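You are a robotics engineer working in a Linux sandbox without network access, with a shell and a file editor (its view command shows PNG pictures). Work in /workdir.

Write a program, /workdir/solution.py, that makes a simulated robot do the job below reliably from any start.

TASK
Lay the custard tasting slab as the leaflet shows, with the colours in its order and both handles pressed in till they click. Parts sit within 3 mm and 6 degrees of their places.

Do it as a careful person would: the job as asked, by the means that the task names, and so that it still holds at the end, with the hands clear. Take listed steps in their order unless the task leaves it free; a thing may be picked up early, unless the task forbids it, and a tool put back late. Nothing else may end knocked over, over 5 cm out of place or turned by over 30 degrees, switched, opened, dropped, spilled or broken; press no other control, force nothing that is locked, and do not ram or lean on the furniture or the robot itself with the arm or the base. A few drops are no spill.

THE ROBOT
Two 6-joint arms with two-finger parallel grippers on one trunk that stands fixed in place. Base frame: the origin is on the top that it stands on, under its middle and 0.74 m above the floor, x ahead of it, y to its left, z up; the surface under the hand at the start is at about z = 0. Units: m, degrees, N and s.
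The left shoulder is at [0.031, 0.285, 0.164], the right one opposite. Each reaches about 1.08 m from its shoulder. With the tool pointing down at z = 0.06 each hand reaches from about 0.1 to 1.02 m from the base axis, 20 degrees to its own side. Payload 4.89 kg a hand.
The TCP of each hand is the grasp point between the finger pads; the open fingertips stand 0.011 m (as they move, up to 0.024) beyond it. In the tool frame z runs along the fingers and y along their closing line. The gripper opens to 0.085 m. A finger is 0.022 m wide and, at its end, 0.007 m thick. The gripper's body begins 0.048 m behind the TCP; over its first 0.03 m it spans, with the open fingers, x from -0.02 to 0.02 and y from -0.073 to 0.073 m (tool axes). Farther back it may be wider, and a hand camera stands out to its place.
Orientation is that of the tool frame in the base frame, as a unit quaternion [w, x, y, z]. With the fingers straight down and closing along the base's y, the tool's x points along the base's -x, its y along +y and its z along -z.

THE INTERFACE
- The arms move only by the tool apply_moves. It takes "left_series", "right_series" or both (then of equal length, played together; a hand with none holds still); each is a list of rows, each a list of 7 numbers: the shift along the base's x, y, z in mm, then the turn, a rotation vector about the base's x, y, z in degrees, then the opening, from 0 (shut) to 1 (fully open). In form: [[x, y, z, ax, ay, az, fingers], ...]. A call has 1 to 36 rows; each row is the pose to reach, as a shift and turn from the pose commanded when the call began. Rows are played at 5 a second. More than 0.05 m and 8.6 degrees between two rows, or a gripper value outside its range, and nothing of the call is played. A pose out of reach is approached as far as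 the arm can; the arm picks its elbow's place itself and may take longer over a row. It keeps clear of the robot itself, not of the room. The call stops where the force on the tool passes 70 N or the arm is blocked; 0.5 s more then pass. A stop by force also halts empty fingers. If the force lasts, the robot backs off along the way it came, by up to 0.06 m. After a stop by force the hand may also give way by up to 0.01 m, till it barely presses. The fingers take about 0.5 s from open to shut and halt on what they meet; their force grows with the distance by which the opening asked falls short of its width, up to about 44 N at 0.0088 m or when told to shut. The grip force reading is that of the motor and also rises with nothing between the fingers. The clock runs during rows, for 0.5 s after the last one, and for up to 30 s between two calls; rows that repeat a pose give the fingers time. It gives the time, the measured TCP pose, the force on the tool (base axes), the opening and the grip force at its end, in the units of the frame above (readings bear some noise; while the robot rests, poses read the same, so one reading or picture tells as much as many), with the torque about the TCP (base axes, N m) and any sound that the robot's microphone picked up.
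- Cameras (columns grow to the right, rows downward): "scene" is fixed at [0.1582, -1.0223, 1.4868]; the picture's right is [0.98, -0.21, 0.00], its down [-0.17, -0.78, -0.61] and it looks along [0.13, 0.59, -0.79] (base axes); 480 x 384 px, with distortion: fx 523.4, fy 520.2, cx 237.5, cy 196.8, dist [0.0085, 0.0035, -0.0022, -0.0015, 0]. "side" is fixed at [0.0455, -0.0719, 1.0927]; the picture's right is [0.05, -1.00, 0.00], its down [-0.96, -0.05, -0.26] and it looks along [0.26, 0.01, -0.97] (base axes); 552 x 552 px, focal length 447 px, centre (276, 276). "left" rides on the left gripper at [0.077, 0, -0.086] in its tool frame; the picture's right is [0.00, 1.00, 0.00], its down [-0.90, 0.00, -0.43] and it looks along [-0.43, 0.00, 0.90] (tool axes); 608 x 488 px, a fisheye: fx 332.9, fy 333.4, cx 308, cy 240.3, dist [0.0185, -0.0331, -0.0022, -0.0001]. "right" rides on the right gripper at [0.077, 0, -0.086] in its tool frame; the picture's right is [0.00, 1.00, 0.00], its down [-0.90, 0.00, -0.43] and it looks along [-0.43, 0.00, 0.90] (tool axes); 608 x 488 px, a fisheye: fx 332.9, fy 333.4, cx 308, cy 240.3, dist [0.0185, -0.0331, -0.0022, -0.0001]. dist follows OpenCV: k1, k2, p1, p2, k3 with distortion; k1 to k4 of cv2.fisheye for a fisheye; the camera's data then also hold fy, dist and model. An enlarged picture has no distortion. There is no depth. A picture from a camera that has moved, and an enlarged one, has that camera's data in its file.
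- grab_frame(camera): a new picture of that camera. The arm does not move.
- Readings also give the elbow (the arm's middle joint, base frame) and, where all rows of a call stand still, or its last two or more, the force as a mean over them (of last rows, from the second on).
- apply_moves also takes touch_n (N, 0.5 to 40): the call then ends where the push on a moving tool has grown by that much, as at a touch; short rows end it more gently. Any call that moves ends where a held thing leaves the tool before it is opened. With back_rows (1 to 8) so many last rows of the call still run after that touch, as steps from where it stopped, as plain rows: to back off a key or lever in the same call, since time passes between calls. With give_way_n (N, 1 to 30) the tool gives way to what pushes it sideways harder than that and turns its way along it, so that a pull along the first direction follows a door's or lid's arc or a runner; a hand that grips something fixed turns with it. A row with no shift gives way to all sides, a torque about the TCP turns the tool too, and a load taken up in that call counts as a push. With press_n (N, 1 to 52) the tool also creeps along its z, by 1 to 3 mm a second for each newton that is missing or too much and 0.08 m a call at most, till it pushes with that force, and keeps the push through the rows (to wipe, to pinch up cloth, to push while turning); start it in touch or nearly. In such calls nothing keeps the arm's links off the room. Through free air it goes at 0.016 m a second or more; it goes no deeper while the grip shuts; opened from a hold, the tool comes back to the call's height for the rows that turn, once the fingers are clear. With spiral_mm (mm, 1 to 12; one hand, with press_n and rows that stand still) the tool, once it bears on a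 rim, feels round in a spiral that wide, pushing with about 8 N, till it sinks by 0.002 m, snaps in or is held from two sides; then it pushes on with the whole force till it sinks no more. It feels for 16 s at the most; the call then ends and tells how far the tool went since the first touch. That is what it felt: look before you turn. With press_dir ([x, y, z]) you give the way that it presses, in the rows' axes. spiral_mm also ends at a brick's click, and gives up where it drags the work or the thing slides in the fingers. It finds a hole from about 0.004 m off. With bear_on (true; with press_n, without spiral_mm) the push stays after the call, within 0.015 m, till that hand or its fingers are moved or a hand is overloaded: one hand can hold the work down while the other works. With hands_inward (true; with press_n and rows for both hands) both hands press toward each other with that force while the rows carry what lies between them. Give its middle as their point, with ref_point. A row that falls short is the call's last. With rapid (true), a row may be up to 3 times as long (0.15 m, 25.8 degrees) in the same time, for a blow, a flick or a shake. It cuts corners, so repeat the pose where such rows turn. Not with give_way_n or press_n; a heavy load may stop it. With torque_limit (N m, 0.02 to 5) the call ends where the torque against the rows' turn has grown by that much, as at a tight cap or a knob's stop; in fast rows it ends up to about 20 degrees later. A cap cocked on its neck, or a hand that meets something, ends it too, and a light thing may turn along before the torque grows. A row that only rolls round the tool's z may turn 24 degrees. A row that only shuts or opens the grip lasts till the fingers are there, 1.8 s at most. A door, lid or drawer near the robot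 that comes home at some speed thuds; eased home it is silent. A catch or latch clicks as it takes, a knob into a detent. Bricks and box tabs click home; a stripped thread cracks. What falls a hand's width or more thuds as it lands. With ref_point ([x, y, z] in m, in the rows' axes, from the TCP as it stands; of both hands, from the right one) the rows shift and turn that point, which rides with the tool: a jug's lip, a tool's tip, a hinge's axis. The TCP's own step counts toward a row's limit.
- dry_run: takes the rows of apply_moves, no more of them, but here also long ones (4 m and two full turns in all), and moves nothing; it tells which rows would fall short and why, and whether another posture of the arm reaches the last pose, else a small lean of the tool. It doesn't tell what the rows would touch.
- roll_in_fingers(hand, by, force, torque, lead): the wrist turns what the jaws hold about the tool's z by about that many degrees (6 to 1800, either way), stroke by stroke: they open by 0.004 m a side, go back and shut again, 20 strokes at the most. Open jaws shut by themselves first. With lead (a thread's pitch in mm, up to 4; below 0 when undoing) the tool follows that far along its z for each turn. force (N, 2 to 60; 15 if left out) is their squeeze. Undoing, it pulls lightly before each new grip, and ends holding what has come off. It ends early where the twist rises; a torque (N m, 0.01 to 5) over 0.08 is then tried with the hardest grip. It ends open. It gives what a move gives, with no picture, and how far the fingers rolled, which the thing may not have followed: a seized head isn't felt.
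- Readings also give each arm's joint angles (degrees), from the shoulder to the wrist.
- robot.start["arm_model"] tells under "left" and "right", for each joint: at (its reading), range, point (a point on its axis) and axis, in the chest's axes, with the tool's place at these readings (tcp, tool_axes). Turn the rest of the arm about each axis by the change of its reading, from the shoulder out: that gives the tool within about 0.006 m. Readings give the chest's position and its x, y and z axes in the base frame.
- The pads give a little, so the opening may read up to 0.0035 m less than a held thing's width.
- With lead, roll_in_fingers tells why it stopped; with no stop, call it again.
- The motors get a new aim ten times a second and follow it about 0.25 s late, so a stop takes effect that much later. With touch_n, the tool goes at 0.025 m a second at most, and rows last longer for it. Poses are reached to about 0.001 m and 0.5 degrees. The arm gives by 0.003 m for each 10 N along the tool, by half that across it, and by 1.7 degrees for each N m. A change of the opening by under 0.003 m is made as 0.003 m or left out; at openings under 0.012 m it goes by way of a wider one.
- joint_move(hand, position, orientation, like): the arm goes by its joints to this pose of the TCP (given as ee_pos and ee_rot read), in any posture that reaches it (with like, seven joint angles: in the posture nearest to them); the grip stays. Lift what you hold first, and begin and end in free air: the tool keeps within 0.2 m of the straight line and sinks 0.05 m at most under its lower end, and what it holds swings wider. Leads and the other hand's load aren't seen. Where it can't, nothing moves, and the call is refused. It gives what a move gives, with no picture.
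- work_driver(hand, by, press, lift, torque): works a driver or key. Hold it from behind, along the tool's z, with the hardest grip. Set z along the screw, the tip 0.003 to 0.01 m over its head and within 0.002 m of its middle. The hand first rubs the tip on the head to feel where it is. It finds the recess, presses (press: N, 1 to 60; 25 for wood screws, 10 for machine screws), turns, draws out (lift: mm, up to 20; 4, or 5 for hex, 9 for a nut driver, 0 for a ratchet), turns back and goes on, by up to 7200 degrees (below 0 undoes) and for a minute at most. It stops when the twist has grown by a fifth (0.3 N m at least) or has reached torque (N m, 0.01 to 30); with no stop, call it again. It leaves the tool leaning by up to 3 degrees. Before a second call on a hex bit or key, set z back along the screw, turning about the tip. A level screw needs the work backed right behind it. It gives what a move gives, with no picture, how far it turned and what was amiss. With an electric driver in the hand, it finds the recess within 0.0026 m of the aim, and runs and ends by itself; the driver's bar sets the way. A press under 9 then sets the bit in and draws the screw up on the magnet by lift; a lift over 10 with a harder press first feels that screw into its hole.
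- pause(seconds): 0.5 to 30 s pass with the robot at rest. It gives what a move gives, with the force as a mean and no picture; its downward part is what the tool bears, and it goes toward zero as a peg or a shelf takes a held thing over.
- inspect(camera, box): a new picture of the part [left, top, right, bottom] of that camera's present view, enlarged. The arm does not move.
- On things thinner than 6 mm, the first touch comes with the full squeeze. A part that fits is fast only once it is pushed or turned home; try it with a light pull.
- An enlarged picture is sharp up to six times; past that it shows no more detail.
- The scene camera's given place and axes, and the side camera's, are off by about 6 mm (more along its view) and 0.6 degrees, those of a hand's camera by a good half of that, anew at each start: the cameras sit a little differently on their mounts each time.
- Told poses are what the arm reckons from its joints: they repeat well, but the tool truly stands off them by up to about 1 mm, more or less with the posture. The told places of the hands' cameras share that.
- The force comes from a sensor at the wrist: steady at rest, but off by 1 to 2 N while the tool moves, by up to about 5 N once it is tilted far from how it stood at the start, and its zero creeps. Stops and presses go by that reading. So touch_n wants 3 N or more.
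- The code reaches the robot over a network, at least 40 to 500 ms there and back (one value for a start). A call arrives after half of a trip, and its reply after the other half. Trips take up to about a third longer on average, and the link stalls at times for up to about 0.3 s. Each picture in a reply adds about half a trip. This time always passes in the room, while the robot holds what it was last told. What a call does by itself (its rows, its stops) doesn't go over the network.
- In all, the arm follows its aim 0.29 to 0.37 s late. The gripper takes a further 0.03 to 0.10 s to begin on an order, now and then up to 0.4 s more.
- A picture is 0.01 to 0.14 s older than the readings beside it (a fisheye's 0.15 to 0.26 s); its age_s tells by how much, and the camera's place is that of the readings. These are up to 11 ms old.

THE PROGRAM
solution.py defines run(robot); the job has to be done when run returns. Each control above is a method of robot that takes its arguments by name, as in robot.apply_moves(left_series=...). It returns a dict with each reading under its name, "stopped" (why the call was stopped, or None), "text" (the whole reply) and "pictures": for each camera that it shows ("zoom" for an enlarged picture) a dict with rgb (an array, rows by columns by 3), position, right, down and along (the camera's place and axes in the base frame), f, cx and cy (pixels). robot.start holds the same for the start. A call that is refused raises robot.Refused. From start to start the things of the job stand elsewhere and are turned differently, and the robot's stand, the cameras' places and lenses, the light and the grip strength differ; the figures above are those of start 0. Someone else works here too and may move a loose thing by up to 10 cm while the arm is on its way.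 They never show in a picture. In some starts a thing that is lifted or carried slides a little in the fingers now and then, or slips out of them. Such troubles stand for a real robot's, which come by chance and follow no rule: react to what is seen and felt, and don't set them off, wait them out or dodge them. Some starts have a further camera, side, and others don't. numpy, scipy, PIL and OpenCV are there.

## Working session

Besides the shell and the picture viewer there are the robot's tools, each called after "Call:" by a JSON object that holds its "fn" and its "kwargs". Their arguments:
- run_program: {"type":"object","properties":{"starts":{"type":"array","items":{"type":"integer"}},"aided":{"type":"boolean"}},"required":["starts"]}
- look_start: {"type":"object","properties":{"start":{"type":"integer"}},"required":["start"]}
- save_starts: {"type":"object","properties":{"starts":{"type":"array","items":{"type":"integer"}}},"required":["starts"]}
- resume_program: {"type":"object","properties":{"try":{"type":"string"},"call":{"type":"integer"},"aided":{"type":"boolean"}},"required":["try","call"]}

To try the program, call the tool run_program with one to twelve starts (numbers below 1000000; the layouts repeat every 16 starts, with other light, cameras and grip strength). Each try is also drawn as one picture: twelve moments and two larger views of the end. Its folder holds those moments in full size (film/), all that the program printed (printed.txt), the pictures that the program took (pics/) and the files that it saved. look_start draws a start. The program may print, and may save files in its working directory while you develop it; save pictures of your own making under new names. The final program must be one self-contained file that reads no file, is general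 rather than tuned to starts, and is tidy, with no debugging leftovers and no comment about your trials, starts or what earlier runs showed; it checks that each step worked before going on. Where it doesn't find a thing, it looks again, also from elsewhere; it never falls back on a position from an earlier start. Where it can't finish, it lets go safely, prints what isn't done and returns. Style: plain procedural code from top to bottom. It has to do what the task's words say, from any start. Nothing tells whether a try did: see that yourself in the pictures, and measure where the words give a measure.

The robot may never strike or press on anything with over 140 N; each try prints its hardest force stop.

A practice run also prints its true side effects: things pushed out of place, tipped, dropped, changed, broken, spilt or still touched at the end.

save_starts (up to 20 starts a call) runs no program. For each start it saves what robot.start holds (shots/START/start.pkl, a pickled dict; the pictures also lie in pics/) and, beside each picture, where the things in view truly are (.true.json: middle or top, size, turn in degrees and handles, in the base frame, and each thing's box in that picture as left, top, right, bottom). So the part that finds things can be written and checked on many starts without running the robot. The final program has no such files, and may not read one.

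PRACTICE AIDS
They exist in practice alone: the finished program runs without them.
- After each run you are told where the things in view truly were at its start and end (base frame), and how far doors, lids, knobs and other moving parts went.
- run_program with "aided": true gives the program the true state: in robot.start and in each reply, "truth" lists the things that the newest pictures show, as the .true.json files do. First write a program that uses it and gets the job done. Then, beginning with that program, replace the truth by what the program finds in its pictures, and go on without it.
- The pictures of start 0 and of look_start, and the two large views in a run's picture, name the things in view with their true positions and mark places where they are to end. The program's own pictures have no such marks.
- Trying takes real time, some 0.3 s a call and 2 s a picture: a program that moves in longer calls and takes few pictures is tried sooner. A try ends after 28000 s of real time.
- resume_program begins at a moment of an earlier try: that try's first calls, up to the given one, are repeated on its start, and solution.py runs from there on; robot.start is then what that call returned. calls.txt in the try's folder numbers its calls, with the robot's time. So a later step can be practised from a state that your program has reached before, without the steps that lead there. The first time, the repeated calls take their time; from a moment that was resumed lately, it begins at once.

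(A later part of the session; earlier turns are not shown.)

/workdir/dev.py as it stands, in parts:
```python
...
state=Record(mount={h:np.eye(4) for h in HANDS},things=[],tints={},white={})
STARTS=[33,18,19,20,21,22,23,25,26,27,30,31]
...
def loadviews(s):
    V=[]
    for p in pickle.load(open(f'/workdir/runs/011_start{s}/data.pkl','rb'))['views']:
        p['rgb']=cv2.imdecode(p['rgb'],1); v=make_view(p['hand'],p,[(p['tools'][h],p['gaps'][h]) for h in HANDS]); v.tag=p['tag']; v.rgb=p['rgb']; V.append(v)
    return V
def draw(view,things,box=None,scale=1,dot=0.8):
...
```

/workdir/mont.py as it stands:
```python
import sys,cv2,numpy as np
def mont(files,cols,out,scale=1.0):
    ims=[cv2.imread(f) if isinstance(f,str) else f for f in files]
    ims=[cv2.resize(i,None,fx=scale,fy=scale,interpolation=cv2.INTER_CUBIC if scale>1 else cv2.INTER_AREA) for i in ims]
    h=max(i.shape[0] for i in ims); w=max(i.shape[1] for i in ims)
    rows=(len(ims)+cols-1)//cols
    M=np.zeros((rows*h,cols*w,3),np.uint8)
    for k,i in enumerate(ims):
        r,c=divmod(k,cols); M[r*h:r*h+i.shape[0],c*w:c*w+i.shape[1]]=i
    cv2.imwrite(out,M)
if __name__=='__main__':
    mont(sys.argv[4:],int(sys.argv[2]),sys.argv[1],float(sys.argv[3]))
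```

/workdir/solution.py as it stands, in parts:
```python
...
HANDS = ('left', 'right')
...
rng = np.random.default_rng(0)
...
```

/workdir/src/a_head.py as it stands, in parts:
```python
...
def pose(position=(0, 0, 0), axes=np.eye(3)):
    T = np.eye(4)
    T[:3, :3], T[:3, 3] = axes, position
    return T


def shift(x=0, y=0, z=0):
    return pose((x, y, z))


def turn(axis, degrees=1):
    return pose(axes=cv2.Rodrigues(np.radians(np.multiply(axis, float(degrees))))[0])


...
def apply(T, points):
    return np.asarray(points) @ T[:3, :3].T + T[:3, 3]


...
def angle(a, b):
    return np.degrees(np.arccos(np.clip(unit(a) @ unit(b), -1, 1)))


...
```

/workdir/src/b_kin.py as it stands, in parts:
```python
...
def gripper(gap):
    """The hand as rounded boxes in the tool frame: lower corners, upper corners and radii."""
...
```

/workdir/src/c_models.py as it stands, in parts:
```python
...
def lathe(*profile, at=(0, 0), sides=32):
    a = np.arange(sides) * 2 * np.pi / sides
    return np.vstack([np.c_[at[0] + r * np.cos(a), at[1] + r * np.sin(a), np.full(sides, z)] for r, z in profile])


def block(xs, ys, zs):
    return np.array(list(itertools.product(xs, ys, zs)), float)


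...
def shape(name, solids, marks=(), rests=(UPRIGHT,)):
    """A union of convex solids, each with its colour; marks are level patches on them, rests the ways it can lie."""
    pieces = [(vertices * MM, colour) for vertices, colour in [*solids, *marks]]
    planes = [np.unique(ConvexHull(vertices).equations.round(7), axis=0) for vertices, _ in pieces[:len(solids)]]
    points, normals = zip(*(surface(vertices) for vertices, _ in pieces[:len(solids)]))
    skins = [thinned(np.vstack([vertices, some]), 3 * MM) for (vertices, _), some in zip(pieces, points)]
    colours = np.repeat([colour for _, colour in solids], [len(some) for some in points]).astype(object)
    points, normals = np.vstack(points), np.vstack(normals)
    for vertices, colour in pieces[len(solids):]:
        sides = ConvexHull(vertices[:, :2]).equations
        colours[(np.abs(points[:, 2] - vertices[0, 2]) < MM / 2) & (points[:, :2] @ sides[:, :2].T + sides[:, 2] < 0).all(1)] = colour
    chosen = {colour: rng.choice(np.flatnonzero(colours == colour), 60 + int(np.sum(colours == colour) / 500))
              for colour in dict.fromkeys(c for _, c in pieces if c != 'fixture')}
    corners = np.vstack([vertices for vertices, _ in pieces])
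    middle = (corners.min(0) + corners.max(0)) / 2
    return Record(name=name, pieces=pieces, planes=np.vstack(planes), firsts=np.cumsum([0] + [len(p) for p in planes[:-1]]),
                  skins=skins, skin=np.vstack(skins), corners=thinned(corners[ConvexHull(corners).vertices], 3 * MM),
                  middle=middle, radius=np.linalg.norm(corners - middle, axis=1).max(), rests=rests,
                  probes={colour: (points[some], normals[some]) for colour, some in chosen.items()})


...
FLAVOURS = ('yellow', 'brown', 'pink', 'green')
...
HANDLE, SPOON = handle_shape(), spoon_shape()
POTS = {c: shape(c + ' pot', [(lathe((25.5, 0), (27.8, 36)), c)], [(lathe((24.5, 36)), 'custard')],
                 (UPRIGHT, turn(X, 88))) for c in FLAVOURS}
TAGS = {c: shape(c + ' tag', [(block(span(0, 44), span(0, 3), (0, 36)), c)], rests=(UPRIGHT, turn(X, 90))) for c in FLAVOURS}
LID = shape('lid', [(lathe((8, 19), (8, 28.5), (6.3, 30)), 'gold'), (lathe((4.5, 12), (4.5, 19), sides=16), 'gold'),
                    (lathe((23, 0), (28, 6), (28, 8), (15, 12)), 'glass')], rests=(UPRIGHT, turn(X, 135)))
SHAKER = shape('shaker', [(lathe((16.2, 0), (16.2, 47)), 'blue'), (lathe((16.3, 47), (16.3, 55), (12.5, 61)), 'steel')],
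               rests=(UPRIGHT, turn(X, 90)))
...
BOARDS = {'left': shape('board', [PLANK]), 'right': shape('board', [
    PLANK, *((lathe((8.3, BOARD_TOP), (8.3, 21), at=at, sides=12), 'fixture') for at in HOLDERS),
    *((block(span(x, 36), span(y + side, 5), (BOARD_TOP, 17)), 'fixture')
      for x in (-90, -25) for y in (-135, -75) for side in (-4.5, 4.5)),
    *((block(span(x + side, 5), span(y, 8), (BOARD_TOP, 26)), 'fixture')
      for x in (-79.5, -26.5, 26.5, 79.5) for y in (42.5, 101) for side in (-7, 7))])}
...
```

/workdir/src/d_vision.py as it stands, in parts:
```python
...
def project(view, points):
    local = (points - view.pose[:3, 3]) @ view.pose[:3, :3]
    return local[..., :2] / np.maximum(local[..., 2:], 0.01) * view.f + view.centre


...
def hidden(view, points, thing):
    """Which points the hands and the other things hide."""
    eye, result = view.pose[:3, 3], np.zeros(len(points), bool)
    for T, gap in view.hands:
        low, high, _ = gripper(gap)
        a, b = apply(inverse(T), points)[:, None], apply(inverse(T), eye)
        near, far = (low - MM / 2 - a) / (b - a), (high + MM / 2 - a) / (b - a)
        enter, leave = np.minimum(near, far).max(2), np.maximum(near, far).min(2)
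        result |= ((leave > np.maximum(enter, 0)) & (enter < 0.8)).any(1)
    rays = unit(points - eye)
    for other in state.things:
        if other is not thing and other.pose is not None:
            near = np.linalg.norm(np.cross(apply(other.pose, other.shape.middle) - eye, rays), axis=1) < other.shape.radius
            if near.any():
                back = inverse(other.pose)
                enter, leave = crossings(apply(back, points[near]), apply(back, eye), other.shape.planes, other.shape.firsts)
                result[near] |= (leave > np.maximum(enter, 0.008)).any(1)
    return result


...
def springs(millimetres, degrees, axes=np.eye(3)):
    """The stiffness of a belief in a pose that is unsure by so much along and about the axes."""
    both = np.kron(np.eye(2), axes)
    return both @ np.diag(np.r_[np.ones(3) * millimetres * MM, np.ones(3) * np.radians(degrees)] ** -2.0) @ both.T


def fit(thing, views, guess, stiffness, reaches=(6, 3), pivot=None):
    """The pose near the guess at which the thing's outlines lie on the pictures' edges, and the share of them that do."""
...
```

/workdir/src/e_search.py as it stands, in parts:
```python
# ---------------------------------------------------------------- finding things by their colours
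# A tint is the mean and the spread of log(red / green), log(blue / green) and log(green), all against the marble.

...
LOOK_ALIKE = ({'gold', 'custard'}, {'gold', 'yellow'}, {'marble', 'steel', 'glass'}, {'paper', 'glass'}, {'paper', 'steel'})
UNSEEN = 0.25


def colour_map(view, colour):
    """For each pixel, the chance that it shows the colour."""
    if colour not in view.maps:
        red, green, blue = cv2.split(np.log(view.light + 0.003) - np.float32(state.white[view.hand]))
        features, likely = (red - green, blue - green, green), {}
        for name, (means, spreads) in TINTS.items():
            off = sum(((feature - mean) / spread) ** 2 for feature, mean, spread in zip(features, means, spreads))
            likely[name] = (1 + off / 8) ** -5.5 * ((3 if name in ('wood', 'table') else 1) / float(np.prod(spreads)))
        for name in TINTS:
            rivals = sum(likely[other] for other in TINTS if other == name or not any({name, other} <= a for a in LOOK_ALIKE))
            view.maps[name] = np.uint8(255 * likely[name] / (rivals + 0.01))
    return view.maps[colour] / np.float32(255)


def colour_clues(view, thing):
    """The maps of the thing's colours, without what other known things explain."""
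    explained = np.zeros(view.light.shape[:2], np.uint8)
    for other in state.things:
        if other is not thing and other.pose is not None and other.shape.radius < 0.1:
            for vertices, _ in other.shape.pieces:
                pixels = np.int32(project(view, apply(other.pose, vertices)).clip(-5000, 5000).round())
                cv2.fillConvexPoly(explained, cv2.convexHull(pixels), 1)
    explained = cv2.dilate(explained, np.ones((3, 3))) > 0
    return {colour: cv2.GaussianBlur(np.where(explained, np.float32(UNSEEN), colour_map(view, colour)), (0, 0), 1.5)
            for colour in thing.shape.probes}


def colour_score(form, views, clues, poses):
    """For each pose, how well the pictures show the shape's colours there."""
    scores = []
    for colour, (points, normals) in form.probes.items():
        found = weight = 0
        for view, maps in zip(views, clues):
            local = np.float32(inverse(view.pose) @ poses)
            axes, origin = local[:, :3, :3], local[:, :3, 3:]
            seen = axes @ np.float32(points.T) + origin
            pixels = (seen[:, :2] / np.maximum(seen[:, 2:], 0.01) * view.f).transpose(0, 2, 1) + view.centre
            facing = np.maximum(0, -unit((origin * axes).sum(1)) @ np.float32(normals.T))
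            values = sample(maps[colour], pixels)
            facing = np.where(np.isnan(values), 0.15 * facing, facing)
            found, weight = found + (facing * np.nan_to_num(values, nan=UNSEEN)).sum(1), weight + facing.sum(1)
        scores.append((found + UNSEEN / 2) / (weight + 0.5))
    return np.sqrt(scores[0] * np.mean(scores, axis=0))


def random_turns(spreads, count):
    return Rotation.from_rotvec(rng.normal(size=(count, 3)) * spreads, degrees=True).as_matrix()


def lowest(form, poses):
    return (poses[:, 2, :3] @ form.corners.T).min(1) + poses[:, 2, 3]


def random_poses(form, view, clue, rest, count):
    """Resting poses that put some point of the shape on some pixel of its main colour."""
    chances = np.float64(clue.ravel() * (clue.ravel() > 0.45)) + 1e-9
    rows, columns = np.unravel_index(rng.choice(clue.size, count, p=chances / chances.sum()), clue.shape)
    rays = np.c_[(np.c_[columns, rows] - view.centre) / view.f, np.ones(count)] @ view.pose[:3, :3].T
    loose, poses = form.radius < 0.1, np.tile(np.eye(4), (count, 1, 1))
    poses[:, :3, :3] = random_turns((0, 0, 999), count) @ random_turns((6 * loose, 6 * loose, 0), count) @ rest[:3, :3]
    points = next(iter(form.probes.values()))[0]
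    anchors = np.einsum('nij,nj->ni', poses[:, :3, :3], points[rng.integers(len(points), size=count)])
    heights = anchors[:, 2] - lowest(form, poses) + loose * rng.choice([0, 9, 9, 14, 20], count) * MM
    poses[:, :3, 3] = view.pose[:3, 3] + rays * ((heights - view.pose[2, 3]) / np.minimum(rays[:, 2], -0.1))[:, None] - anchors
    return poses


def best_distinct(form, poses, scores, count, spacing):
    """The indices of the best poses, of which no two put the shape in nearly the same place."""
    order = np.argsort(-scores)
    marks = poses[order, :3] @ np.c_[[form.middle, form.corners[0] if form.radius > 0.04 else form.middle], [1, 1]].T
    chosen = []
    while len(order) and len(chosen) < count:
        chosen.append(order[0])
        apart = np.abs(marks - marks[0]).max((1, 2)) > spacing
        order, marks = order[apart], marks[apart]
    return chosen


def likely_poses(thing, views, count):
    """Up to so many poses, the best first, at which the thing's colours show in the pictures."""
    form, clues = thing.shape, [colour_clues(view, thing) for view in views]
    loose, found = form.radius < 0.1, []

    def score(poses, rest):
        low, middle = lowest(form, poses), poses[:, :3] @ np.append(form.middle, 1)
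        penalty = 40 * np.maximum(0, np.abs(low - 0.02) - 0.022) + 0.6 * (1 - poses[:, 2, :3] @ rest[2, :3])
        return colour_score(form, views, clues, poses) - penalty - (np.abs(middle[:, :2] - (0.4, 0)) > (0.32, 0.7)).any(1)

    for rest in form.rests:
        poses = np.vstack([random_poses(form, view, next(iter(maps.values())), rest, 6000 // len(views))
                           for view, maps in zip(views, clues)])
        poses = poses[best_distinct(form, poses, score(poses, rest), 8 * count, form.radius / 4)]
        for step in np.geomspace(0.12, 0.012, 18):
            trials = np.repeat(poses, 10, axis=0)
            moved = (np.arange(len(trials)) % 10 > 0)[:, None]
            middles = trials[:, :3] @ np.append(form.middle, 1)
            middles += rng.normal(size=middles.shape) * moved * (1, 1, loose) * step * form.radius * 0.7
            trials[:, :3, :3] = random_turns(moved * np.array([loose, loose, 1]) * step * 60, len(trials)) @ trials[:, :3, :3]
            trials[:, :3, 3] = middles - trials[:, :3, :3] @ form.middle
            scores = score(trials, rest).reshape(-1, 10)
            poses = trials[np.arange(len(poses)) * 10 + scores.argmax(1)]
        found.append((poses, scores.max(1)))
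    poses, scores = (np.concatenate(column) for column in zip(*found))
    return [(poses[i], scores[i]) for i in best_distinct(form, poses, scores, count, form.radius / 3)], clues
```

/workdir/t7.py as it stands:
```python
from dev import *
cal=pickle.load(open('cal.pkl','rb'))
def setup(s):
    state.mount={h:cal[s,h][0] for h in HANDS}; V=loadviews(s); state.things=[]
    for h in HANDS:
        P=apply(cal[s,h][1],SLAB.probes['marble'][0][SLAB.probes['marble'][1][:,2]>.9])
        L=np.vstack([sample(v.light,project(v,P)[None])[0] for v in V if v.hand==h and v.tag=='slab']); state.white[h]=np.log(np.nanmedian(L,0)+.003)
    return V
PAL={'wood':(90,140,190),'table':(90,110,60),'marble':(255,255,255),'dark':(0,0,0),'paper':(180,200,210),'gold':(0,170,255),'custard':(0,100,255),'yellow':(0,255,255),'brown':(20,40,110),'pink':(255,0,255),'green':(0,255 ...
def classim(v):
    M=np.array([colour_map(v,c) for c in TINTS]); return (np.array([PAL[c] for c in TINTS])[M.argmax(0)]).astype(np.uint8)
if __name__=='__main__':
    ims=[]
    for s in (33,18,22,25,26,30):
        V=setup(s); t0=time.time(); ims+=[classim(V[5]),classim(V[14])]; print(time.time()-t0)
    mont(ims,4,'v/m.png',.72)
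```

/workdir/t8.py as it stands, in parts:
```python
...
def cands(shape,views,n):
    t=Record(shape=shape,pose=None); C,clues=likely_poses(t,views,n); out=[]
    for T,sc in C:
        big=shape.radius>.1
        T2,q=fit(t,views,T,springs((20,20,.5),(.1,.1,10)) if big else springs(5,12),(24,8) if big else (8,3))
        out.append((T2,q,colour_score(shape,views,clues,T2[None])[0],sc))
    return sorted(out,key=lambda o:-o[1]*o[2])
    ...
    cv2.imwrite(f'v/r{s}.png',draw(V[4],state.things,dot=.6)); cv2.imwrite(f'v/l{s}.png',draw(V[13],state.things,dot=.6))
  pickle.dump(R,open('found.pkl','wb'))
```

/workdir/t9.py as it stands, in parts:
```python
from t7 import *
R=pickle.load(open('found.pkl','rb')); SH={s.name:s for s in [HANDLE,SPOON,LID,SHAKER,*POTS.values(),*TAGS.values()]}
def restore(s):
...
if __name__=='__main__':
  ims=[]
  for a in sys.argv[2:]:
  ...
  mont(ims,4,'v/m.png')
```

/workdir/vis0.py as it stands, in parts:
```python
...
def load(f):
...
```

```bash
cd /workdir && python - <<'EOF'
s=open('src/e_search.py').read()
a=s.index("# A tint is"); b=s.index("UNSEEN =")
s=s[:a]+'''# A tint is the mean and the spread of three mixes of log red, green and blue against the marble: warmth, purple, level.

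MIXES = np.float32([[0.5, 0, -0.5], [0.64, -1, 0.36], [0, 1, 0]])
TINTS = {'wood': ((0.54, 0.04, -1.0), (0.13, 0.045, 0.65)), 'table': ((-0.06, -0.37, -0.85), (0.12, 0.07, 0.65)),
         'marble': ((0, 0, -0.1), (0.07, 0.03, 0.45)), 'dark': ((0.21, 0.09, -2.5), (0.1, 0.04, 0.45)),
         'paper': ((0.2, -0.01, -0.6), (0.1, 0.04, 0.5)), 'gold': ((1.2, -0.3, -1.2), (0.35, 0.11, 0.9)),
         'custard': ((1.28, -0.17, -1.2), (0.28, 0.17, 0.7)), 'yellow': ((0.93, -0.32, -0.5), (0.17, 0.09, 0.65)),
         'brown': ((0.66, 0.21, -2.05), (0.24, 0.065, 0.6)), 'pink': ((0.53, 1.1, -1.7), (0.15, 0.32, 0.7)),
         'green': ((0.55, -0.77, -0.85), (0.15, 0.17, 0.6)), 'blue': ((-0.45, -0.04, -1.95), (0.35, 0.11, 0.55)),
         'steel': ((0, 0.01, -0.5), (0.19, 0.06, 0.9)), 'glass': ((0.04, -0.07, -0.4), (0.16, 0.08, 0.75))}
LOOK_ALIKE = ({'gold', 'custard'}, {'gold', 'yellow'}, {'marble', 'steel', 'glass'}, {'paper', 'steel', 'glass'}, {'blue', 'steel'})
'''+s[b:]
s=s.replace("""        red, green, blue = cv2.split(np.log(view.light + 0.003) - np.float32(state.white[view.hand]))
        features, likely = (red - green, blue - green, green), {}
""","""        features, likely = cv2.split((np.log(view.light + 0.003) - np.float32(state.white[view.hand])) @ MIXES.T), {}
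""").replace("(rivals + 0.01)","(rivals + 0.02)")
open('src/e_search.py','w').write(s)
s=open('t8.py').read()
s=s.replace("    for T,sc in C:\n","    if shape.radius>.1: C=C[:2]+[(T@turn(Z,180),sc) for T,sc in C[:2]]\n    for T,sc in C:\n")
open('t8.py','w').write(s)
EOF
python t8.py; python t7.py >/dev/null
```

```text
33 8s  bod[84/80|] hae[95/89 93/83|63/59] spn[23/75 20/76 20/73 17/76|17/72] yeg[94/57|] brg[22/76|17/87] pig[99/80|64/59] grg[86/73|68/54] bod[94/61|30/58] yet[93/66|] brt[86/52|69/32] pit[93/83|48/45] grt[93/59|49/37] shr[27/63|25/63] lid[94/73 98/69 95/67 98/65|]
18 9s  bod[86/79|] hae[95/89 92/86|61/61] spn[84/72 30/78 30/78 29/77|28/78] yeg[91/66|56/51] brg[25/90|25/88] pig[96/81|] grg[87/82|43/46] bod[89/64|54/59] yet[94/70|] brt[86/54|] pit[94/82|42/53] grt[97/68|49/31] shr[44/70|40/70] lid[98/72 98/71 96/68 96/67|]
19 9s  bod[85/81|] hae[95/85 94/84|67/66] spn[56/61 25/71 23/70 20/73|19/73] yeg[93/65|] brg[20/86|17/90] pig[96/81|68/60] grg[95/73|41/52] bod[92/66|29/62] yet[98/70|] brt[89/63|] pit[94/84|] grt[96/64|] shr[88/65|57/62] lid[97/71 97/69 95/63|]
20 9s  bod[84/80|] hae[95/83 93/84|54/57] spn[87/76 27/73 27/74 18/76|07/77] yeg[93/69|51/51] brg[36/89|23/92] pig[99/84|60/69] grg[82/65|] bod[91/65|29/60] yet[98/65|] brt[89/66|49/33] pit[96/86|] grt[94/63|48/49] shr[00/72|00/72] lid[99/74 99/72 94/65 96/62|]
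21 9s  bod[85/82|] hae[96/87 95/84|67/57] spn[58/61 34/71 32/69 29/72|29/72] yeg[96/64|] brg[40/85|28/85] pig[98/81|] grg[92/83|55/56] bod[94/65|27/57] yet[97/65|44/42] brt[88/65|52/45] pit[96/84|42/54] grt[92/65|52/41] shr[40/67|38/69] lid[98/71 95/62 91/64 95/55|54/56]
22 8s  bod[85/78|] hae[95/84 90/76|50/51] spn[51/59 18/74 17/75 13/75|13/74] yeg[93/76|68/48] brg[15/81|12/83] pig[96/88|] grg[99/82|47/40] bod[90/67|45/58] yet[97/66|43/42] brt[92/64|] pit[93/83|53/52] grt[93/65|] shr[44/68|45/64] lid[98/70 98/69 91/66 89/59|]
23 8s  bod[87/82|] hae[98/90 95/87|60/58] spn[22/72 19/76 17/80 15/78|] yeg[88/64|] brg[48/80|36/87] pig[96/79|63/60] grg[88/79|] bod[92/65|56/61] yet[95/71|] brt[87/59|48/37] pit[94/82|47/51] grt[94/61|48/26] shr[00/64|00/64] lid[95/70 97/68 94/69 95/66|58/64]
25 8s  bod[85/81|] hae[95/84 92/83|61/62] spn[94/79 16/78 16/77 15/80|14/80] yeg[94/74|] brg[21/85|18/88] pig[98/84|] grg[98/74|] bod[89/65|58/61] yet[93/73|] brt[86/68|64/36] pit[94/85|] grt[94/64|] shr[96/80|61/71] lid[99/69 98/68 94/67 95/65|51/27]
26 7s  bod[85/76|] hae[97/86 87/70|47/54] spn[93/75 93/70 34/67 28/73|] yeg[97/74|] brg[27/86|25/86] pig[99/84|] grg[95/84|59/45] bod[28/51|25/52] yet[94/71|53/46] brt[90/76|56/49] pit[89/83|44/52] grt[95/68|56/39] shr[39/68|38/68] lid[99/60 95/61 95/56 92/53|49/51]
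27 7s  bod[84/81|] hae[94/89 92/87|56/57] spn[91/80 88/80 89/76 28/72|25/74] yeg[87/69|60/60] brg[28/86|24/87] pig[89/81|63/61] grg[84/86|52/61] bod[90/69|] yet[90/65|] brt[76/59|] pit[91/84|54/51] grt[93/65|] shr[70/68|58/56] lid[94/73 99/67 94/68 95/66|]
30 8s  bod[83/80|] hae[94/86 95/85|52/54] spn[91/81 92/79 91/75 20/76|18/75] yeg[89/65|51/34] brg[21/86|19/85] pig[96/80|64/64] grg[90/85|49/39] bod[93/64|27/57] yet[97/74|] brt[89/60|75/35] pit[93/84|] grt[91/66|53/46] shr[00/64|00/64] lid[98/66 97/67 97/65 98/64|]
31 8s  bod[85/82|] hae[96/87 90/80|57/60] spn[90/76 18/77 17/76 17/77|14/77] yeg[94/66|50/51] brg[22/91|22/87] pig[97/82|] grg[86/85|45/53] bod[93/65|29/57] yet[91/72|49/46] brt[88/65|] pit[92/83|] grt[94/65|47/40] shr[48/59|48/58] lid[96/72 97/71 99/67 93/69|]
```

```bash
cd /workdir && python - <<'EOF'
import pickle
R=pickle.load(open('found.pkl','rb'))
for s in (33,22,23): print(s,[(n,T[:3,3].round(2).tolist()) for n,h,T in R[s] if n in('spoon','brown tag','shaker')])
s=open('src/e_search.py').read()
a=s.index("    return {colour: cv2.GaussianBlur"); b=s.index("def colour_score")
s=s[:a]+'''    clues, around = {}, (int(0.12 / view.pose[2, 3] * view.f),) * 2
    for colour in thing.shape.probes:
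        chance = cv2.GaussianBlur(np.where(explained, np.float32(UNSEEN), colour_map(view, colour)), (0, 0), 1.5)
        clues[colour] = np.maximum(chance - cv2.blur(chance, around), 0) if colour in ('brown', 'blue') else chance
    return clues


'''+s[b:]
open('src/e_search.py','w').write(s)
EOF
python t8.py
```

```text
33 [('spoon', [0.43, -0.54, 0.05]), ('spoon', [0.49, -0.62, 0.01]), ('spoon', [0.48, -0.6, 0.04]), ('spoon', [0.5, -0.65, 0.01]), ('brown tag', [0.46, -0.5, 0.01]), ('shaker', [0.13, 0.44, 0.02])]
22 [('spoon', [0.53, -0.55, 0.0]), ('spoon', [0.49, -0.63, 0.02]), ('spoon', [0.5, -0.65, 0.01]), ('spoon', [0.53, -0.57, 0.02]), ('brown tag', [0.38, -0.59, 0.01]), ('shaker', [0.12, 0.44, -0.0])]
23 [('spoon', [0.51, -0.64, 0.01]), ('spoon', [0.53, -0.56, 0.03]), ('spoon', [0.56, -0.56, 0.0]), ('spoon', [0.52, -0.53, 0.05]), ('brown tag', [0.3, -0.5, -0.0]), ('shaker', [0.62, 0.6, 0.02])]
33 9s  bod[84/80|] hae[95/89 93/83|63/59] spn[93/70 94/69 93/64 91/64|] yeg[94/57|] brg[80/55|00/47] pig[99/80|65/59] grg[88/73|63/49] bod[94/61|30/58] yet[94/66|] brt[88/46|73/29] pit[94/84|] grt[94/61|] shr[00/49|00/49] lid[96/74 97/70 96/67 98/63|]
18 9s  bod[86/79|] hae[96/89 92/86|63/62] spn[88/71 86/67 82/68 82/63|] yeg[96/68|] brg[75/60|78/56] pig[96/81|] grg[91/81|50/53] bod[89/64|29/57] yet[93/70|] brt[86/49|] pit[93/82|45/47] grt[96/67|49/47] shr[51/38|43/44] lid[97/72 98/71 96/68 95/68|]
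19 8s  bod[85/81|] hae[95/85 94/83|68/66] spn[92/74 92/72 90/71 91/67|] yeg[93/62|56/44] brg[84/62|00/57] pig[97/81|67/61] grg[91/84|] bod[92/66|32/62] yet[98/70|] brt[90/56|] pit[94/84|50/42] grt[95/64|53/49] shr[87/56|64/58] lid[98/71 97/69 94/63|]
20 8s  bod[84/80|] hae[94/83 93/83|53/58] spn[90/75 92/72 88/72 89/68|] yeg[94/69|] brg[79/63|00/64] pig[97/82|59/69] grg[73/75|41/53] bod[91/65|28/60] yet[96/64|] brt[89/60|] pit[96/86|52/45] grt[95/64|50/43] shr[00/54|00/53] lid[99/74 99/71 95/65 96/62|]
21 8s  bod[85/82|] hae[95/87 96/84|67/57] spn[90/74 90/71 89/70 91/66|] yeg[96/64|] brg[78/62|51/53] pig[98/81|] grg[91/83|52/44] bod[94/65|28/57] yet[96/66|] brt[88/60|36/37] pit[95/84|49/48] grt[91/63|51/46] shr[56/42|48/40] lid[99/71 91/66 94/61 95/55|50/55]
22 8s  bod[85/78|] hae[95/84 89/75|53/51] spn[93/71 93/70 92/65 89/67|] yeg[96/76|] brg[83/72|] pig[96/85|66/61] grg[99/82|] bod[91/67|46/58] yet[98/65|27/45] brt[91/58|] pit[92/83|54/52] grt[92/66|] shr[00/48|00/47] lid[98/69 97/69 92/66 78/60|54/62]
23 8s  bod[86/82|] hae[98/90 95/87|59/58] spn[95/73 91/73 89/72 92/67|] yeg[95/67|] brg[83/44|39/42] pig[95/79|60/61] grg[86/80|] bod[92/65|56/61] yet[95/70|] brt[88/53|] pit[93/82|] grt[95/61|54/43] shr[00/49|00/48] lid[96/70 98/67 95/66 93/67|59/60]
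25 8s  bod[85/81|] hae[94/84 91/83|60/64] spn[93/72 94/71 90/69 91/63|] yeg[97/73|] brg[81/58|48/42] pig[97/84|69/62] grg[86/91|] bod[89/65|] yet[93/72|] brt[85/62|58/36] pit[91/86|46/51] grt[93/65|45/46] shr[95/69|62/62] lid[99/69 98/69 93/67 94/65|]
26 9s  bod[85/76|] hae[98/86 85/70|60/52] spn[93/70 94/68 93/68 92/62|] yeg[98/75|] brg[93/52|46/46] pig[96/84|62/64] grg[94/82|57/61] bod[26/57|29/52] yet[94/71|53/48] brt[90/68|48/45] pit[91/83|58/48] grt[93/68|57/38] shr[48/44|50/41] lid[94/61 92/58 97/54 25/46|21/49]
27 9s  bod[83/81|] hae[94/89 93/87|56/56] spn[95/72 93/73 90/73 90/66|] yeg[86/69|] brg[81/52|49/46] pig[92/82|64/59] grg[83/87|45/57] bod[90/69|] yet[91/66|] brt[76/52|] pit[92/84|53/51] grt[93/65|] shr[78/61|60/51] lid[93/73 99/67 96/68 95/65|61/61]
30 9s  bod[83/80|] hae[95/86 95/85|54/55] spn[92/72 91/72 91/69 89/67|] yeg[94/66|60/46] brg[75/62|54/57] pig[95/82|67/63] grg[89/85|] bod[93/64|28/56] yet[97/74|] brt[88/56|59/38] pit[92/85|48/47] grt[95/66|46/28] shr[00/49|00/47] lid[98/67 97/67 99/64 96/66|]
31 8s  bod[86/82|] hae[96/87 90/80|52/47] spn[93/73 92/73 90/73 90/68|] yeg[94/66|] brg[84/62|00/63] pig[96/82|62/62] grg[90/84|] bod[93/65|29/57] yet[92/73|] brt[88/60|] pit[93/82|] grt[94/68|48/37] shr[09/44|00/46] lid[98/72 96/72 97/67 92/69|]
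```

```bash
cd /workdir && python - <<'EOF'
from t7 import *
ims=[]
for s in (20,22,26):
    V=setup(s)
    for v in V[13:17]: ims.append(v.rgb[:,:,::-1])
    for v in V[13:17]: ims.append(np.uint8(255*np.dstack([colour_map(v,'blue'),colour_map(v,'steel')*.5,colour_map(v,'dark')])))
mont(ims,8,'v/m.png',.4)
EOF
```

```text
(no output)
```

View /workdir/v/m.png

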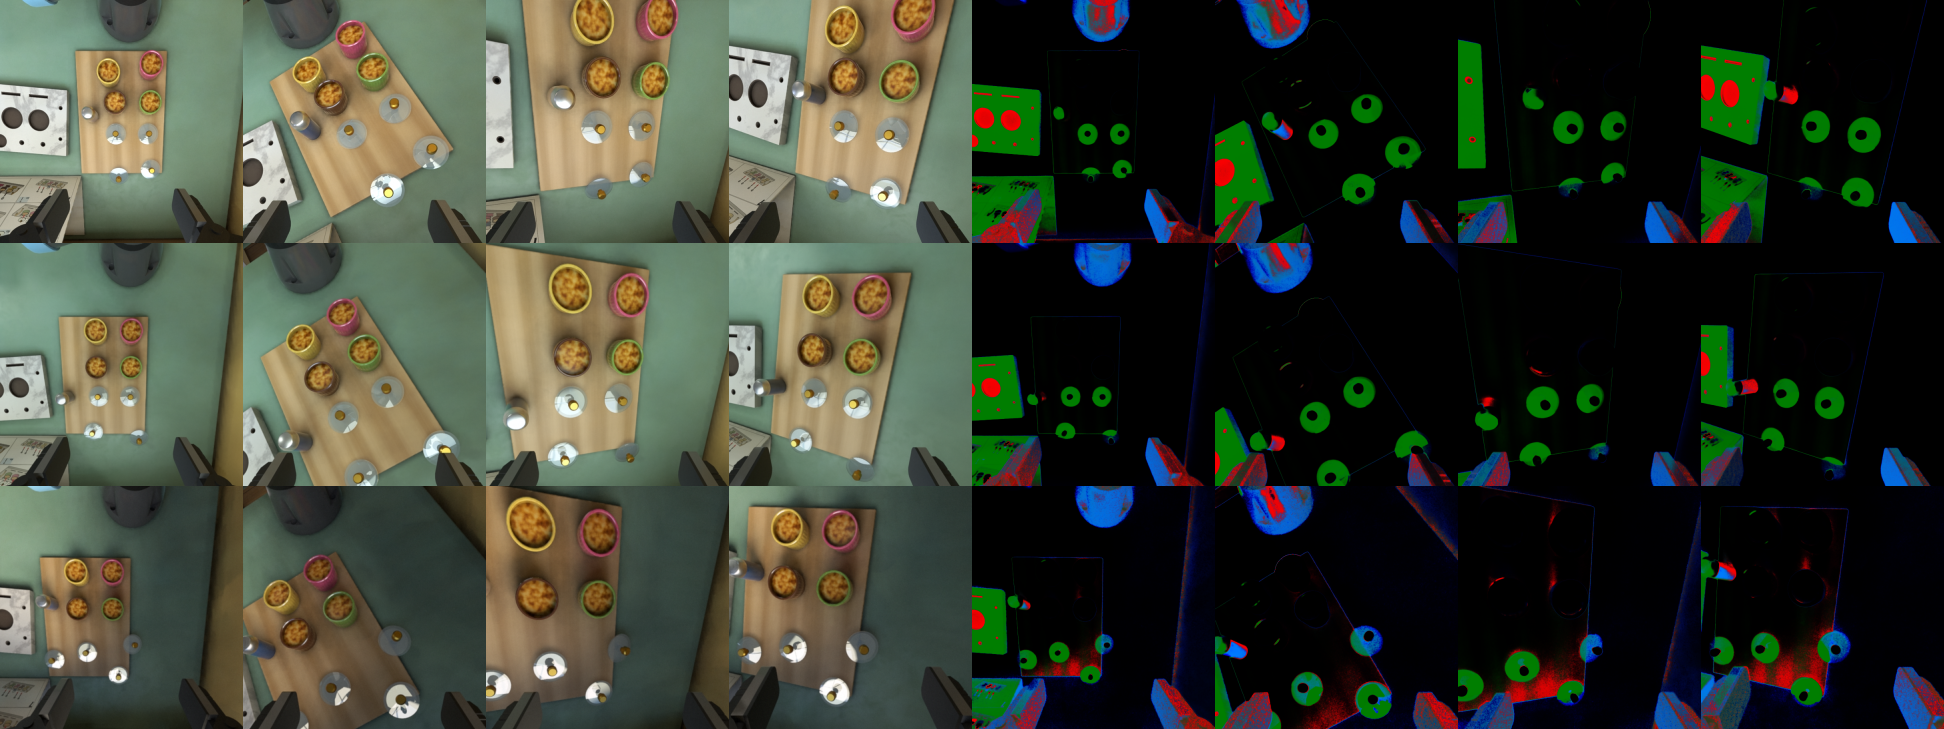

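```bash
cd /workdir && python - <<'EOF'
s=open('src/e_search.py').read()
a=s.index("TINTS = {"); b=s.index("def colour_score")
s=s[:a]+'''TINTS = {'wood': ((0.54, 0.04, -1.0), (0.13, 0.045, 0.65)), 'table': ((-0.06, -0.37, -0.85), (0.12, 0.07, 0.65)),
         'marble': ((0, 0, -0.1), (0.07, 0.03, 0.45)), 'dark': ((0.21, 0.09, -2.5), (0.1, 0.04, 0.45)),
         'paper': ((0.2, -0.01, -0.6), (0.1, 0.04, 0.5)), 'gold': ((1.2, -0.3, -1.2), (0.35, 0.11, 0.9)),
         'custard': ((1.28, -0.17, -1.2), (0.28, 0.17, 0.7)), 'yellow': ((0.93, -0.32, -0.5), (0.17, 0.09, 0.65)),
         'brown': ((0.66, 0.21, -2.05), (0.24, 0.065, 0.6)), 'pink': ((0.53, 1.1, -1.7), (0.15, 0.32, 0.7)),
         'green': ((0.55, -0.77, -0.85), (0.15, 0.17, 0.6)), 'blue': ((-0.3, 0, -2.0), (0.35, 0.1, 0.5)),
         'steel': ((0, 0.01, -0.5), (0.19, 0.06, 0.9)), 'glass': ((0.04, -0.07, -0.4), (0.16, 0.08, 0.75))}
LOOK_ALIKE = ({'gold', 'custard'}, {'gold', 'yellow'}, {'marble', 'steel', 'glass'}, {'paper', 'steel', 'glass'},
              {'blue', 'steel'}, {'blue', 'dark'}, {'wood', 'dark'}, {'wood', 'paper'})
UNSEEN = 0.25


def colour_map(view, colour):
    """For each pixel, the chance that it shows the colour."""
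    if not view.maps:
        features, likely = cv2.split((np.log(view.light + 0.003) - np.float32(state.white[view.hand])) @ MIXES.T), {}
        for name, (means, spreads) in TINTS.items():
            off = sum(((feature - mean) / spread) ** 2 for feature, mean, spread in zip(features, means, spreads))
            likely[name] = (1 + off / 8) ** -5.5 * ((3 if name in ('wood', 'table') else 1) / float(np.prod(spreads)))
        for name in TINTS:
            rivals = sum(likely[other] for other in TINTS if other == name or not any({name, other} <= a for a in LOOK_ALIKE))
            view.maps[name] = np.uint8(255 * likely[name] / (rivals + 0.02))
    return view.maps[colour] / np.float32(255)


def colour_clues(view, thing):
    """The maps of the thing's colours, without the fingers, the other known things and wide patches of brown or blue."""
    T, gap = view.hands[view.hand]
    low, high, _ = gripper(gap)
    solids = [apply(T, block(*zip(a, b))) for a, b in zip(low[:8], high[:8])]
    for other in state.things:
        if other is not thing and other.pose is not None and not other.shape.flat:
            solids += [apply(other.pose, vertices) for vertices, _ in other.shape.pieces]
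    explained = np.zeros(view.light.shape[:2], np.uint8)
    for vertices in solids:
        if ((vertices - view.pose[:3, 3]) @ view.pose[:3, 2] > 0.01).all():
            cv2.fillConvexPoly(explained, cv2.convexHull(np.int32(project(view, vertices).round())), 1)
    explained = cv2.dilate(explained, np.ones((3, 3))) > 0
    clues, around = {}, (int(0.12 / view.pose[2, 3] * view.f),) * 2
    for colour in thing.shape.probes:
        chance = cv2.GaussianBlur(np.where(explained, np.float32(UNSEEN), colour_map(view, colour)), (0, 0), 1.5)
        clues[colour] = np.maximum(chance - cv2.blur(chance, around), 0) if colour in ('brown', 'blue') else chance
    return clues


'''+s[b:]
s=s.replace("0.15 * facing","0.3 * facing")
s=s.replace("loose, poses = form.radius < 0.1, np","loose, poses = form.loose, np").replace("loose, found = form.radius < 0.1, []","loose, found = form.loose, []")
a=s.index("def likely_poses"); 
s=s[:a]+'''def likely_poses(form, views, clues, count):
    """Up to so many poses, the best first, at which the shape's colours show in the pictures."""
    found = []
    for rest in form.rests:
        poses = np.vstack([random_poses(form, view, next(iter(maps.values())), rest, 6000 // len(views))
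                           for view, maps in zip(views, clues)])
        scores = colour_score(form, views, clues, poses) - oddness(form, poses, rest)
        poses = poses[best_distinct(form, poses, scores, 8 * count, form.radius / 4)]
        for step in np.geomspace(0.12, 0.012, 18):
            trials = np.repeat(poses, 10, axis=0)
            freedom = (np.arange(len(trials)) % 10 > 0)[:, None] * step
            middles = trials[:, :3] @ np.append(form.middle, 1)
            middles += rng.normal(size=middles.shape) * freedom * (1, 1, form.loose) * form.radius * 0.7
            trials[:, :3, :3] = random_turns(freedom * (form.loose, form.loose, 1) * 60, len(trials)) @ trials[:, :3, :3]
            trials[:, :3, 3] = middles - trials[:, :3, :3] @ form.middle
            scores = (colour_score(form, views, clues, trials) - oddness(form, trials, rest)).reshape(-1, 10)
            poses = trials[np.arange(len(poses)) * 10 + scores.argmax(1)]
        found.append((poses, scores.max(1)))
    poses, scores = (np.concatenate(column) for column in zip(*found))
    return poses[best_distinct(form, poses, scores, count, form.radius / 3)]


def sightings(thing, views, T):
    """In how many of the views most of the thing shows."""
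    points = apply(T, thing.shape.corners)
    inside = [(np.abs(project(view, points) - view.light.shape[0] / 2) < view.light.shape[0] / 2).all(1) for view in views]
    return sum(np.mean(some & ~hidden(view, points, thing)) > 0.45 for view, some in zip(views, inside))


def find(things, views):
    """Looks in the views for things of one shape and gives poses to those that it finds."""
    thing, form = things[0], things[0].shape
    clues, found = [colour_clues(view, thing) for view in views], []
    guesses = likely_poses(form, views, clues, len(things) + 2 + 2 * form.loose)
    for guess in guesses if form.loose else [*guesses, *guesses @ turn(Z, 180)]:
        T, support = fit(thing, views, guess, *((springs(5, 12), (8, 3)) if form.loose else (ON_TABLE, (24, 8))))
        colour = colour_score(form, views, clues, T[None])[0]
        if support > (0.7 if form.loose else 0.55) and colour > 0.33 and sightings(thing, views, T) >= min(2, len(views)):
            found.append((support * (1 + colour), T))
    for _, T in sorted(found, key=lambda entry: -entry[0]):
        taken = [apply(other.pose, other.shape.middle) for other in state.things if other.pose is not None and other.shape is form]
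        if all(np.linalg.norm(apply(T, form.middle) - middle) > 0.018 for middle in taken):
            next((other for other in things if other.pose is None), Record()).pose = T
'''
s=s.replace("def best_distinct","""def oddness(form, poses, rest):
    \"\"\"A penalty for floating, sunk and tilted poses, and for those off the table.\"\"\"
    middles = poses[:, :3] @ np.append(form.middle, 1)
    return (40 * np.maximum(0, np.abs(lowest(form, poses) - 0.024) - 0.026) + 0.6 * (1 - poses[:, 2, :3] @ rest[2, :3])
            + (np.abs(middles[:, :2] - (0.41, 0.04)) > (0.3, 0.66)).any(1))


def best_distinct""")
s=s.replace("UNSEEN = 0.25\n","UNSEEN = 0.25\nON_TABLE = springs((20, 20, 0.5), (0.1, 0.1, 10))\n")
open('src/e_search.py','w').write(s)
s=open('src/d_vision.py').read()
s=s.replace("for T, gap in view.hands:","for T, gap in view.hands.values():")
open('src/d_vision.py','w').write(s)
s=open('src/c_models.py').read()
s=s.replace("rests=rests,\n","rests=rests,\n                  loose=name not in ('slab', 'board', 'leaflet', 'post'), flat=name in ('slab', 'board'),\n")
s+="POST = shape('post', [(lathe((76, 0), (76, 60), (62, 100), (62, 225), sides=20), 'dark')])\n"
open('src/c_models.py','w').write(s)
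s=open('dev.py').read()
s=s.replace("[(p['tools'][h],p['gaps'][h]) for h in HANDS]","{h:(p['tools'][h],p['gaps'][h]) for h in HANDS}")
open('dev.py','w').write(s)
EOF
cat > t8.py <<'EOF'
from t7 import *
import dev
_fit=dev.fit; LOG=[]
def lfit(thing,views,*a,**k):
    r=_fit(thing,views,*a,**k); LOG.append((r[1],r[0])); return r
dev.fit=lfit
if __name__=='__main__':
  R={}
  for s in [int(a) for a in sys.argv[1:]] or STARTS:
    V=setup(s); t0=time.time(); line=''
    state.things=[Record(shape=POST,pose=shift(.06,y),hand='x') for y in (.42,-.42)]
    for h,shapes in (('right',[(BOARDS['right'],1),(HANDLE,2),(SPOON,4)]+[(TAGS[c],1) for c in FLAVOURS]),('left',[(BOARDS['left'],1)]+[(POTS[c],1) for c in FLAVOURS]+[(LID,4),(SHAKER,1)])):
        W=[v for v in V if v.hand==h and v.tag in('board','wide')]
        for sh,n in shapes:
            T=[Record(shape=sh,pose=None,hand=h) for _ in range(n)]; state.things+=T; LOG.clear(); find(T,W)
            got=[t.pose for t in T if t.pose is not None]
            rest=[q for q,P in LOG if all(np.linalg.norm(apply(P,sh.middle)-apply(g,sh.middle))>.018 for g in got)]
            line+=' %s%s[%s|%s]'%('!!!' if len(got)<n else '',sh.name[:2]+sh.name[-1],' '.join('%02d'%(q*100) for q,P in LOG if any(P is g for g in got)),'%02d'%(100*max(rest)) if rest else '')
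    print(s,'%.0fs'%(time.time()-t0),line,flush=True)
    R[s]=[(t.shape.name,t.hand,t.pose) for t in state.things[2:]]
    cv2.imwrite(f'v/r{s}.png',draw(V[4],state.things,dot=.6)); cv2.imwrite(f'v/l{s}.png',draw(V[13],state.things,dot=.6))
  pickle.dump(R,open('found.pkl','wb'))
EOF
python t8.py
```

```text
33 9s  bod[84|] hae[95 93|61] spn[91 94 93 93|] yeg[95|50] brg[88|59] pig[99|56] grg[89|] bod[94|49] yet[93|] brt[88|68] pit[92|] grt[93|] lid[95 97 95 98|] !!!shr[|46]
18 9s  bod[86|45] hae[96 92|61] spn[88 82 86 82|69] yeg[97|] brg[82|48] pig[95|64] grg[98|] bod[88|54] yet[93|] brt[86|48] pit[94|] grt[96|] lid[98 98 96 96|54] shr[87|37]
19 9s  bod[85|43] hae[95 93|68] spn[93 91 91 90|] yeg[90|46] brg[85|63] pig[98|67] grg[96|58] bod[93|31] yet[98|] brt[89|] pit[94|] grt[94|] !!!lid[97 96 94|] shr[79|59]
20 9s  bod[85|60] hae[93 95|54] spn[90 92 88 91|] yeg[80|45] brg[91|52] pig[96|49] grg[83|] bod[91|29] yet[98|] brt[88|49] pit[94|] grt[94|48] lid[99 99 94 96|] !!!shr[|43]
21 9s  bod[84|45] hae[96 95|67] spn[93 92 89 91|] yeg[97|] brg[92|54] pig[97|59] grg[98|50] bod[94|26] yet[97|44] brt[87|] pit[95|] grt[92|] lid[98 93 95 96|] !!!shr[|42]
22 9s  bod[85|45] hae[95 91|53] spn[94 92 92 91|] yeg[99|] brg[95|] pig[99|66] grg[99|53] bod[90|49] yet[97|] brt[91|50] pit[93|] grt[93|45] lid[99 97 93 90|27] !!!shr[|77]
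23 9s  bod[87|42] hae[95 98|60] spn[91 96 91 90|] yeg[89|52] brg[87|47] pig[96|58] grg[91|59] bod[92|49] yet[95|] brt[88|49] pit[94|49] grt[95|] lid[96 97 94 94|] !!!shr[|45]
25 9s  bod[84|] hae[94 91|60] spn[94 94 89 90|] yeg[96|] brg[84|58] pig[97|69] grg[98|48] bod[89|59] yet[93|] brt[86|63] pit[92|41] grt[94|44] lid[98 99 94 95|] shr[93|55]
26 9s  bod[85|55] hae[98 90|60] spn[92 95 94 92|] yeg[96|45] brg[87|48] pig[100|61] grg[96|] bod[87|35] yet[94|] brt[88|63] pit[90|] grt[93|] lid[94 96 95 99|] shr[82|62]
27 9s  bod[83|47] hae[94 92|55] spn[90 93 96 89|] yeg[90|] brg[80|53] pig[90|] grg[84|] bod[91|43] yet[91|] brt[80|] pit[92|] grt[93|] lid[95 99 94 97|] !!!shr[|66]
30 9s  bod[83|46] hae[94 94|55] spn[91 90 93 91|] yeg[92|31] brg[77|53] pig[90|] grg[89|] bod[93|29] yet[96|] brt[88|69] pit[93|] grt[92|] lid[97 98 97 97|41] !!!shr[|41]
31 9s  bod[85|] hae[96 91|51] spn[91 93 92 90|] yeg[95|51] brg[83|56] pig[97|63] grg[97|58] bod[92|29] yet[90|46] brt[89|] pit[94|53] grt[94|46] lid[96 97 93 98|] !!!shr[|39]
```

```bash
cd /workdir && cat > t12.py <<'EOF'
from t9 import *
ims=[]
for s in (33,22,27,31):
    V=restore(s); state.things+=[Record(shape=POST,pose=shift(.06,y),hand='x') for y in (.42,-.42)]
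    t=[t for t in state.things if t.shape is SHAKER][0]; t.pose=None; W=V[13:17]; clues=[colour_clues(v,t) for v in W]
    P=likely_poses(SHAKER,W,clues,6)
    for T in P:
        T2,q=fit(t,W,T,springs(5,12),(8,3)); print(s,T[:3,3].round(3),round(angle(T[:3,2],Z)),colour_score(SHAKER,W,clues,np.array([T,T2])).round(2),round(q,2),sightings(t,W,T2))
    for v,c in zip(W,clues): ims.append(np.uint8(255*np.dstack([c['blue'],c['steel']*.5,0*c['blue']])))
mont(ims,8,'v/m.png',.35)
EOF
python t12.py
```

```text
33 [0.335 0.163 0.022] 98 [0.57 0.56] 0.39 3
33 [0.371 0.157 0.017] 93 [0.55 0.55] 0.4 3
33 [0.379 0.17  0.032] 89 [0.53 0.52] 0.41 3
33 [0.333 0.173 0.014] 85 [0.53 0.52] 0.45 3
33 [0.335 0.184 0.031] 90 [0.52 0.49] 0.32 3
33 [0.366 0.163 0.03 ] 86 [0.5  0.49] 0.39 3
22 [0.422 0.045 0.04 ] 91 [0.31 0.31] 0.36 1
22 [0.478 0.019 0.022] 94 [0.3  0.28] 0.27 1
22 [0.448 0.028 0.026] 91 [0.29 0.27] 0.28 1
22 [0.42  0.242 0.   ] 8 [0.29 0.27] 0.78 4
22 [0.487 0.036 0.032] 89 [0.28 0.27] 0.35 1
22 [0.481 0.06  0.019] 92 [0.27 0.26] 0.25 0
27 [0.307 0.22  0.016] 83 [0.64 0.58] 0.71 3
27 [0.306 0.228 0.025] 80 [0.6  0.58] 0.53 3
27 [0.312 0.233 0.039] 83 [0.57 0.53] 0.42 3
27 [0.307 0.198 0.015] 88 [0.55 0.52] 0.37 3
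27 [0.318 0.212 0.032] 96 [0.51 0.48] 0.37 3
27 [0.312 0.187 0.003] 14 [0.52 0.52] 0.63 3
31 [0.315 0.184 0.018] 94 [0.43 0.42] 0.34 3
31 [0.351 0.168 0.016] 91 [0.42 0.41] 0.36 3
31 [0.358 0.188 0.035] 91 [0.41 0.38] 0.34 3
31 [0.318 0.196 0.032] 89 [0.41 0.38] 0.3 3
31 [0.313 0.182 0.018] 85 [0.42 0.4 ] 0.35 3
31 [0.322 0.177 0.03 ] 93 [0.4 0.4] 0.32 3
```

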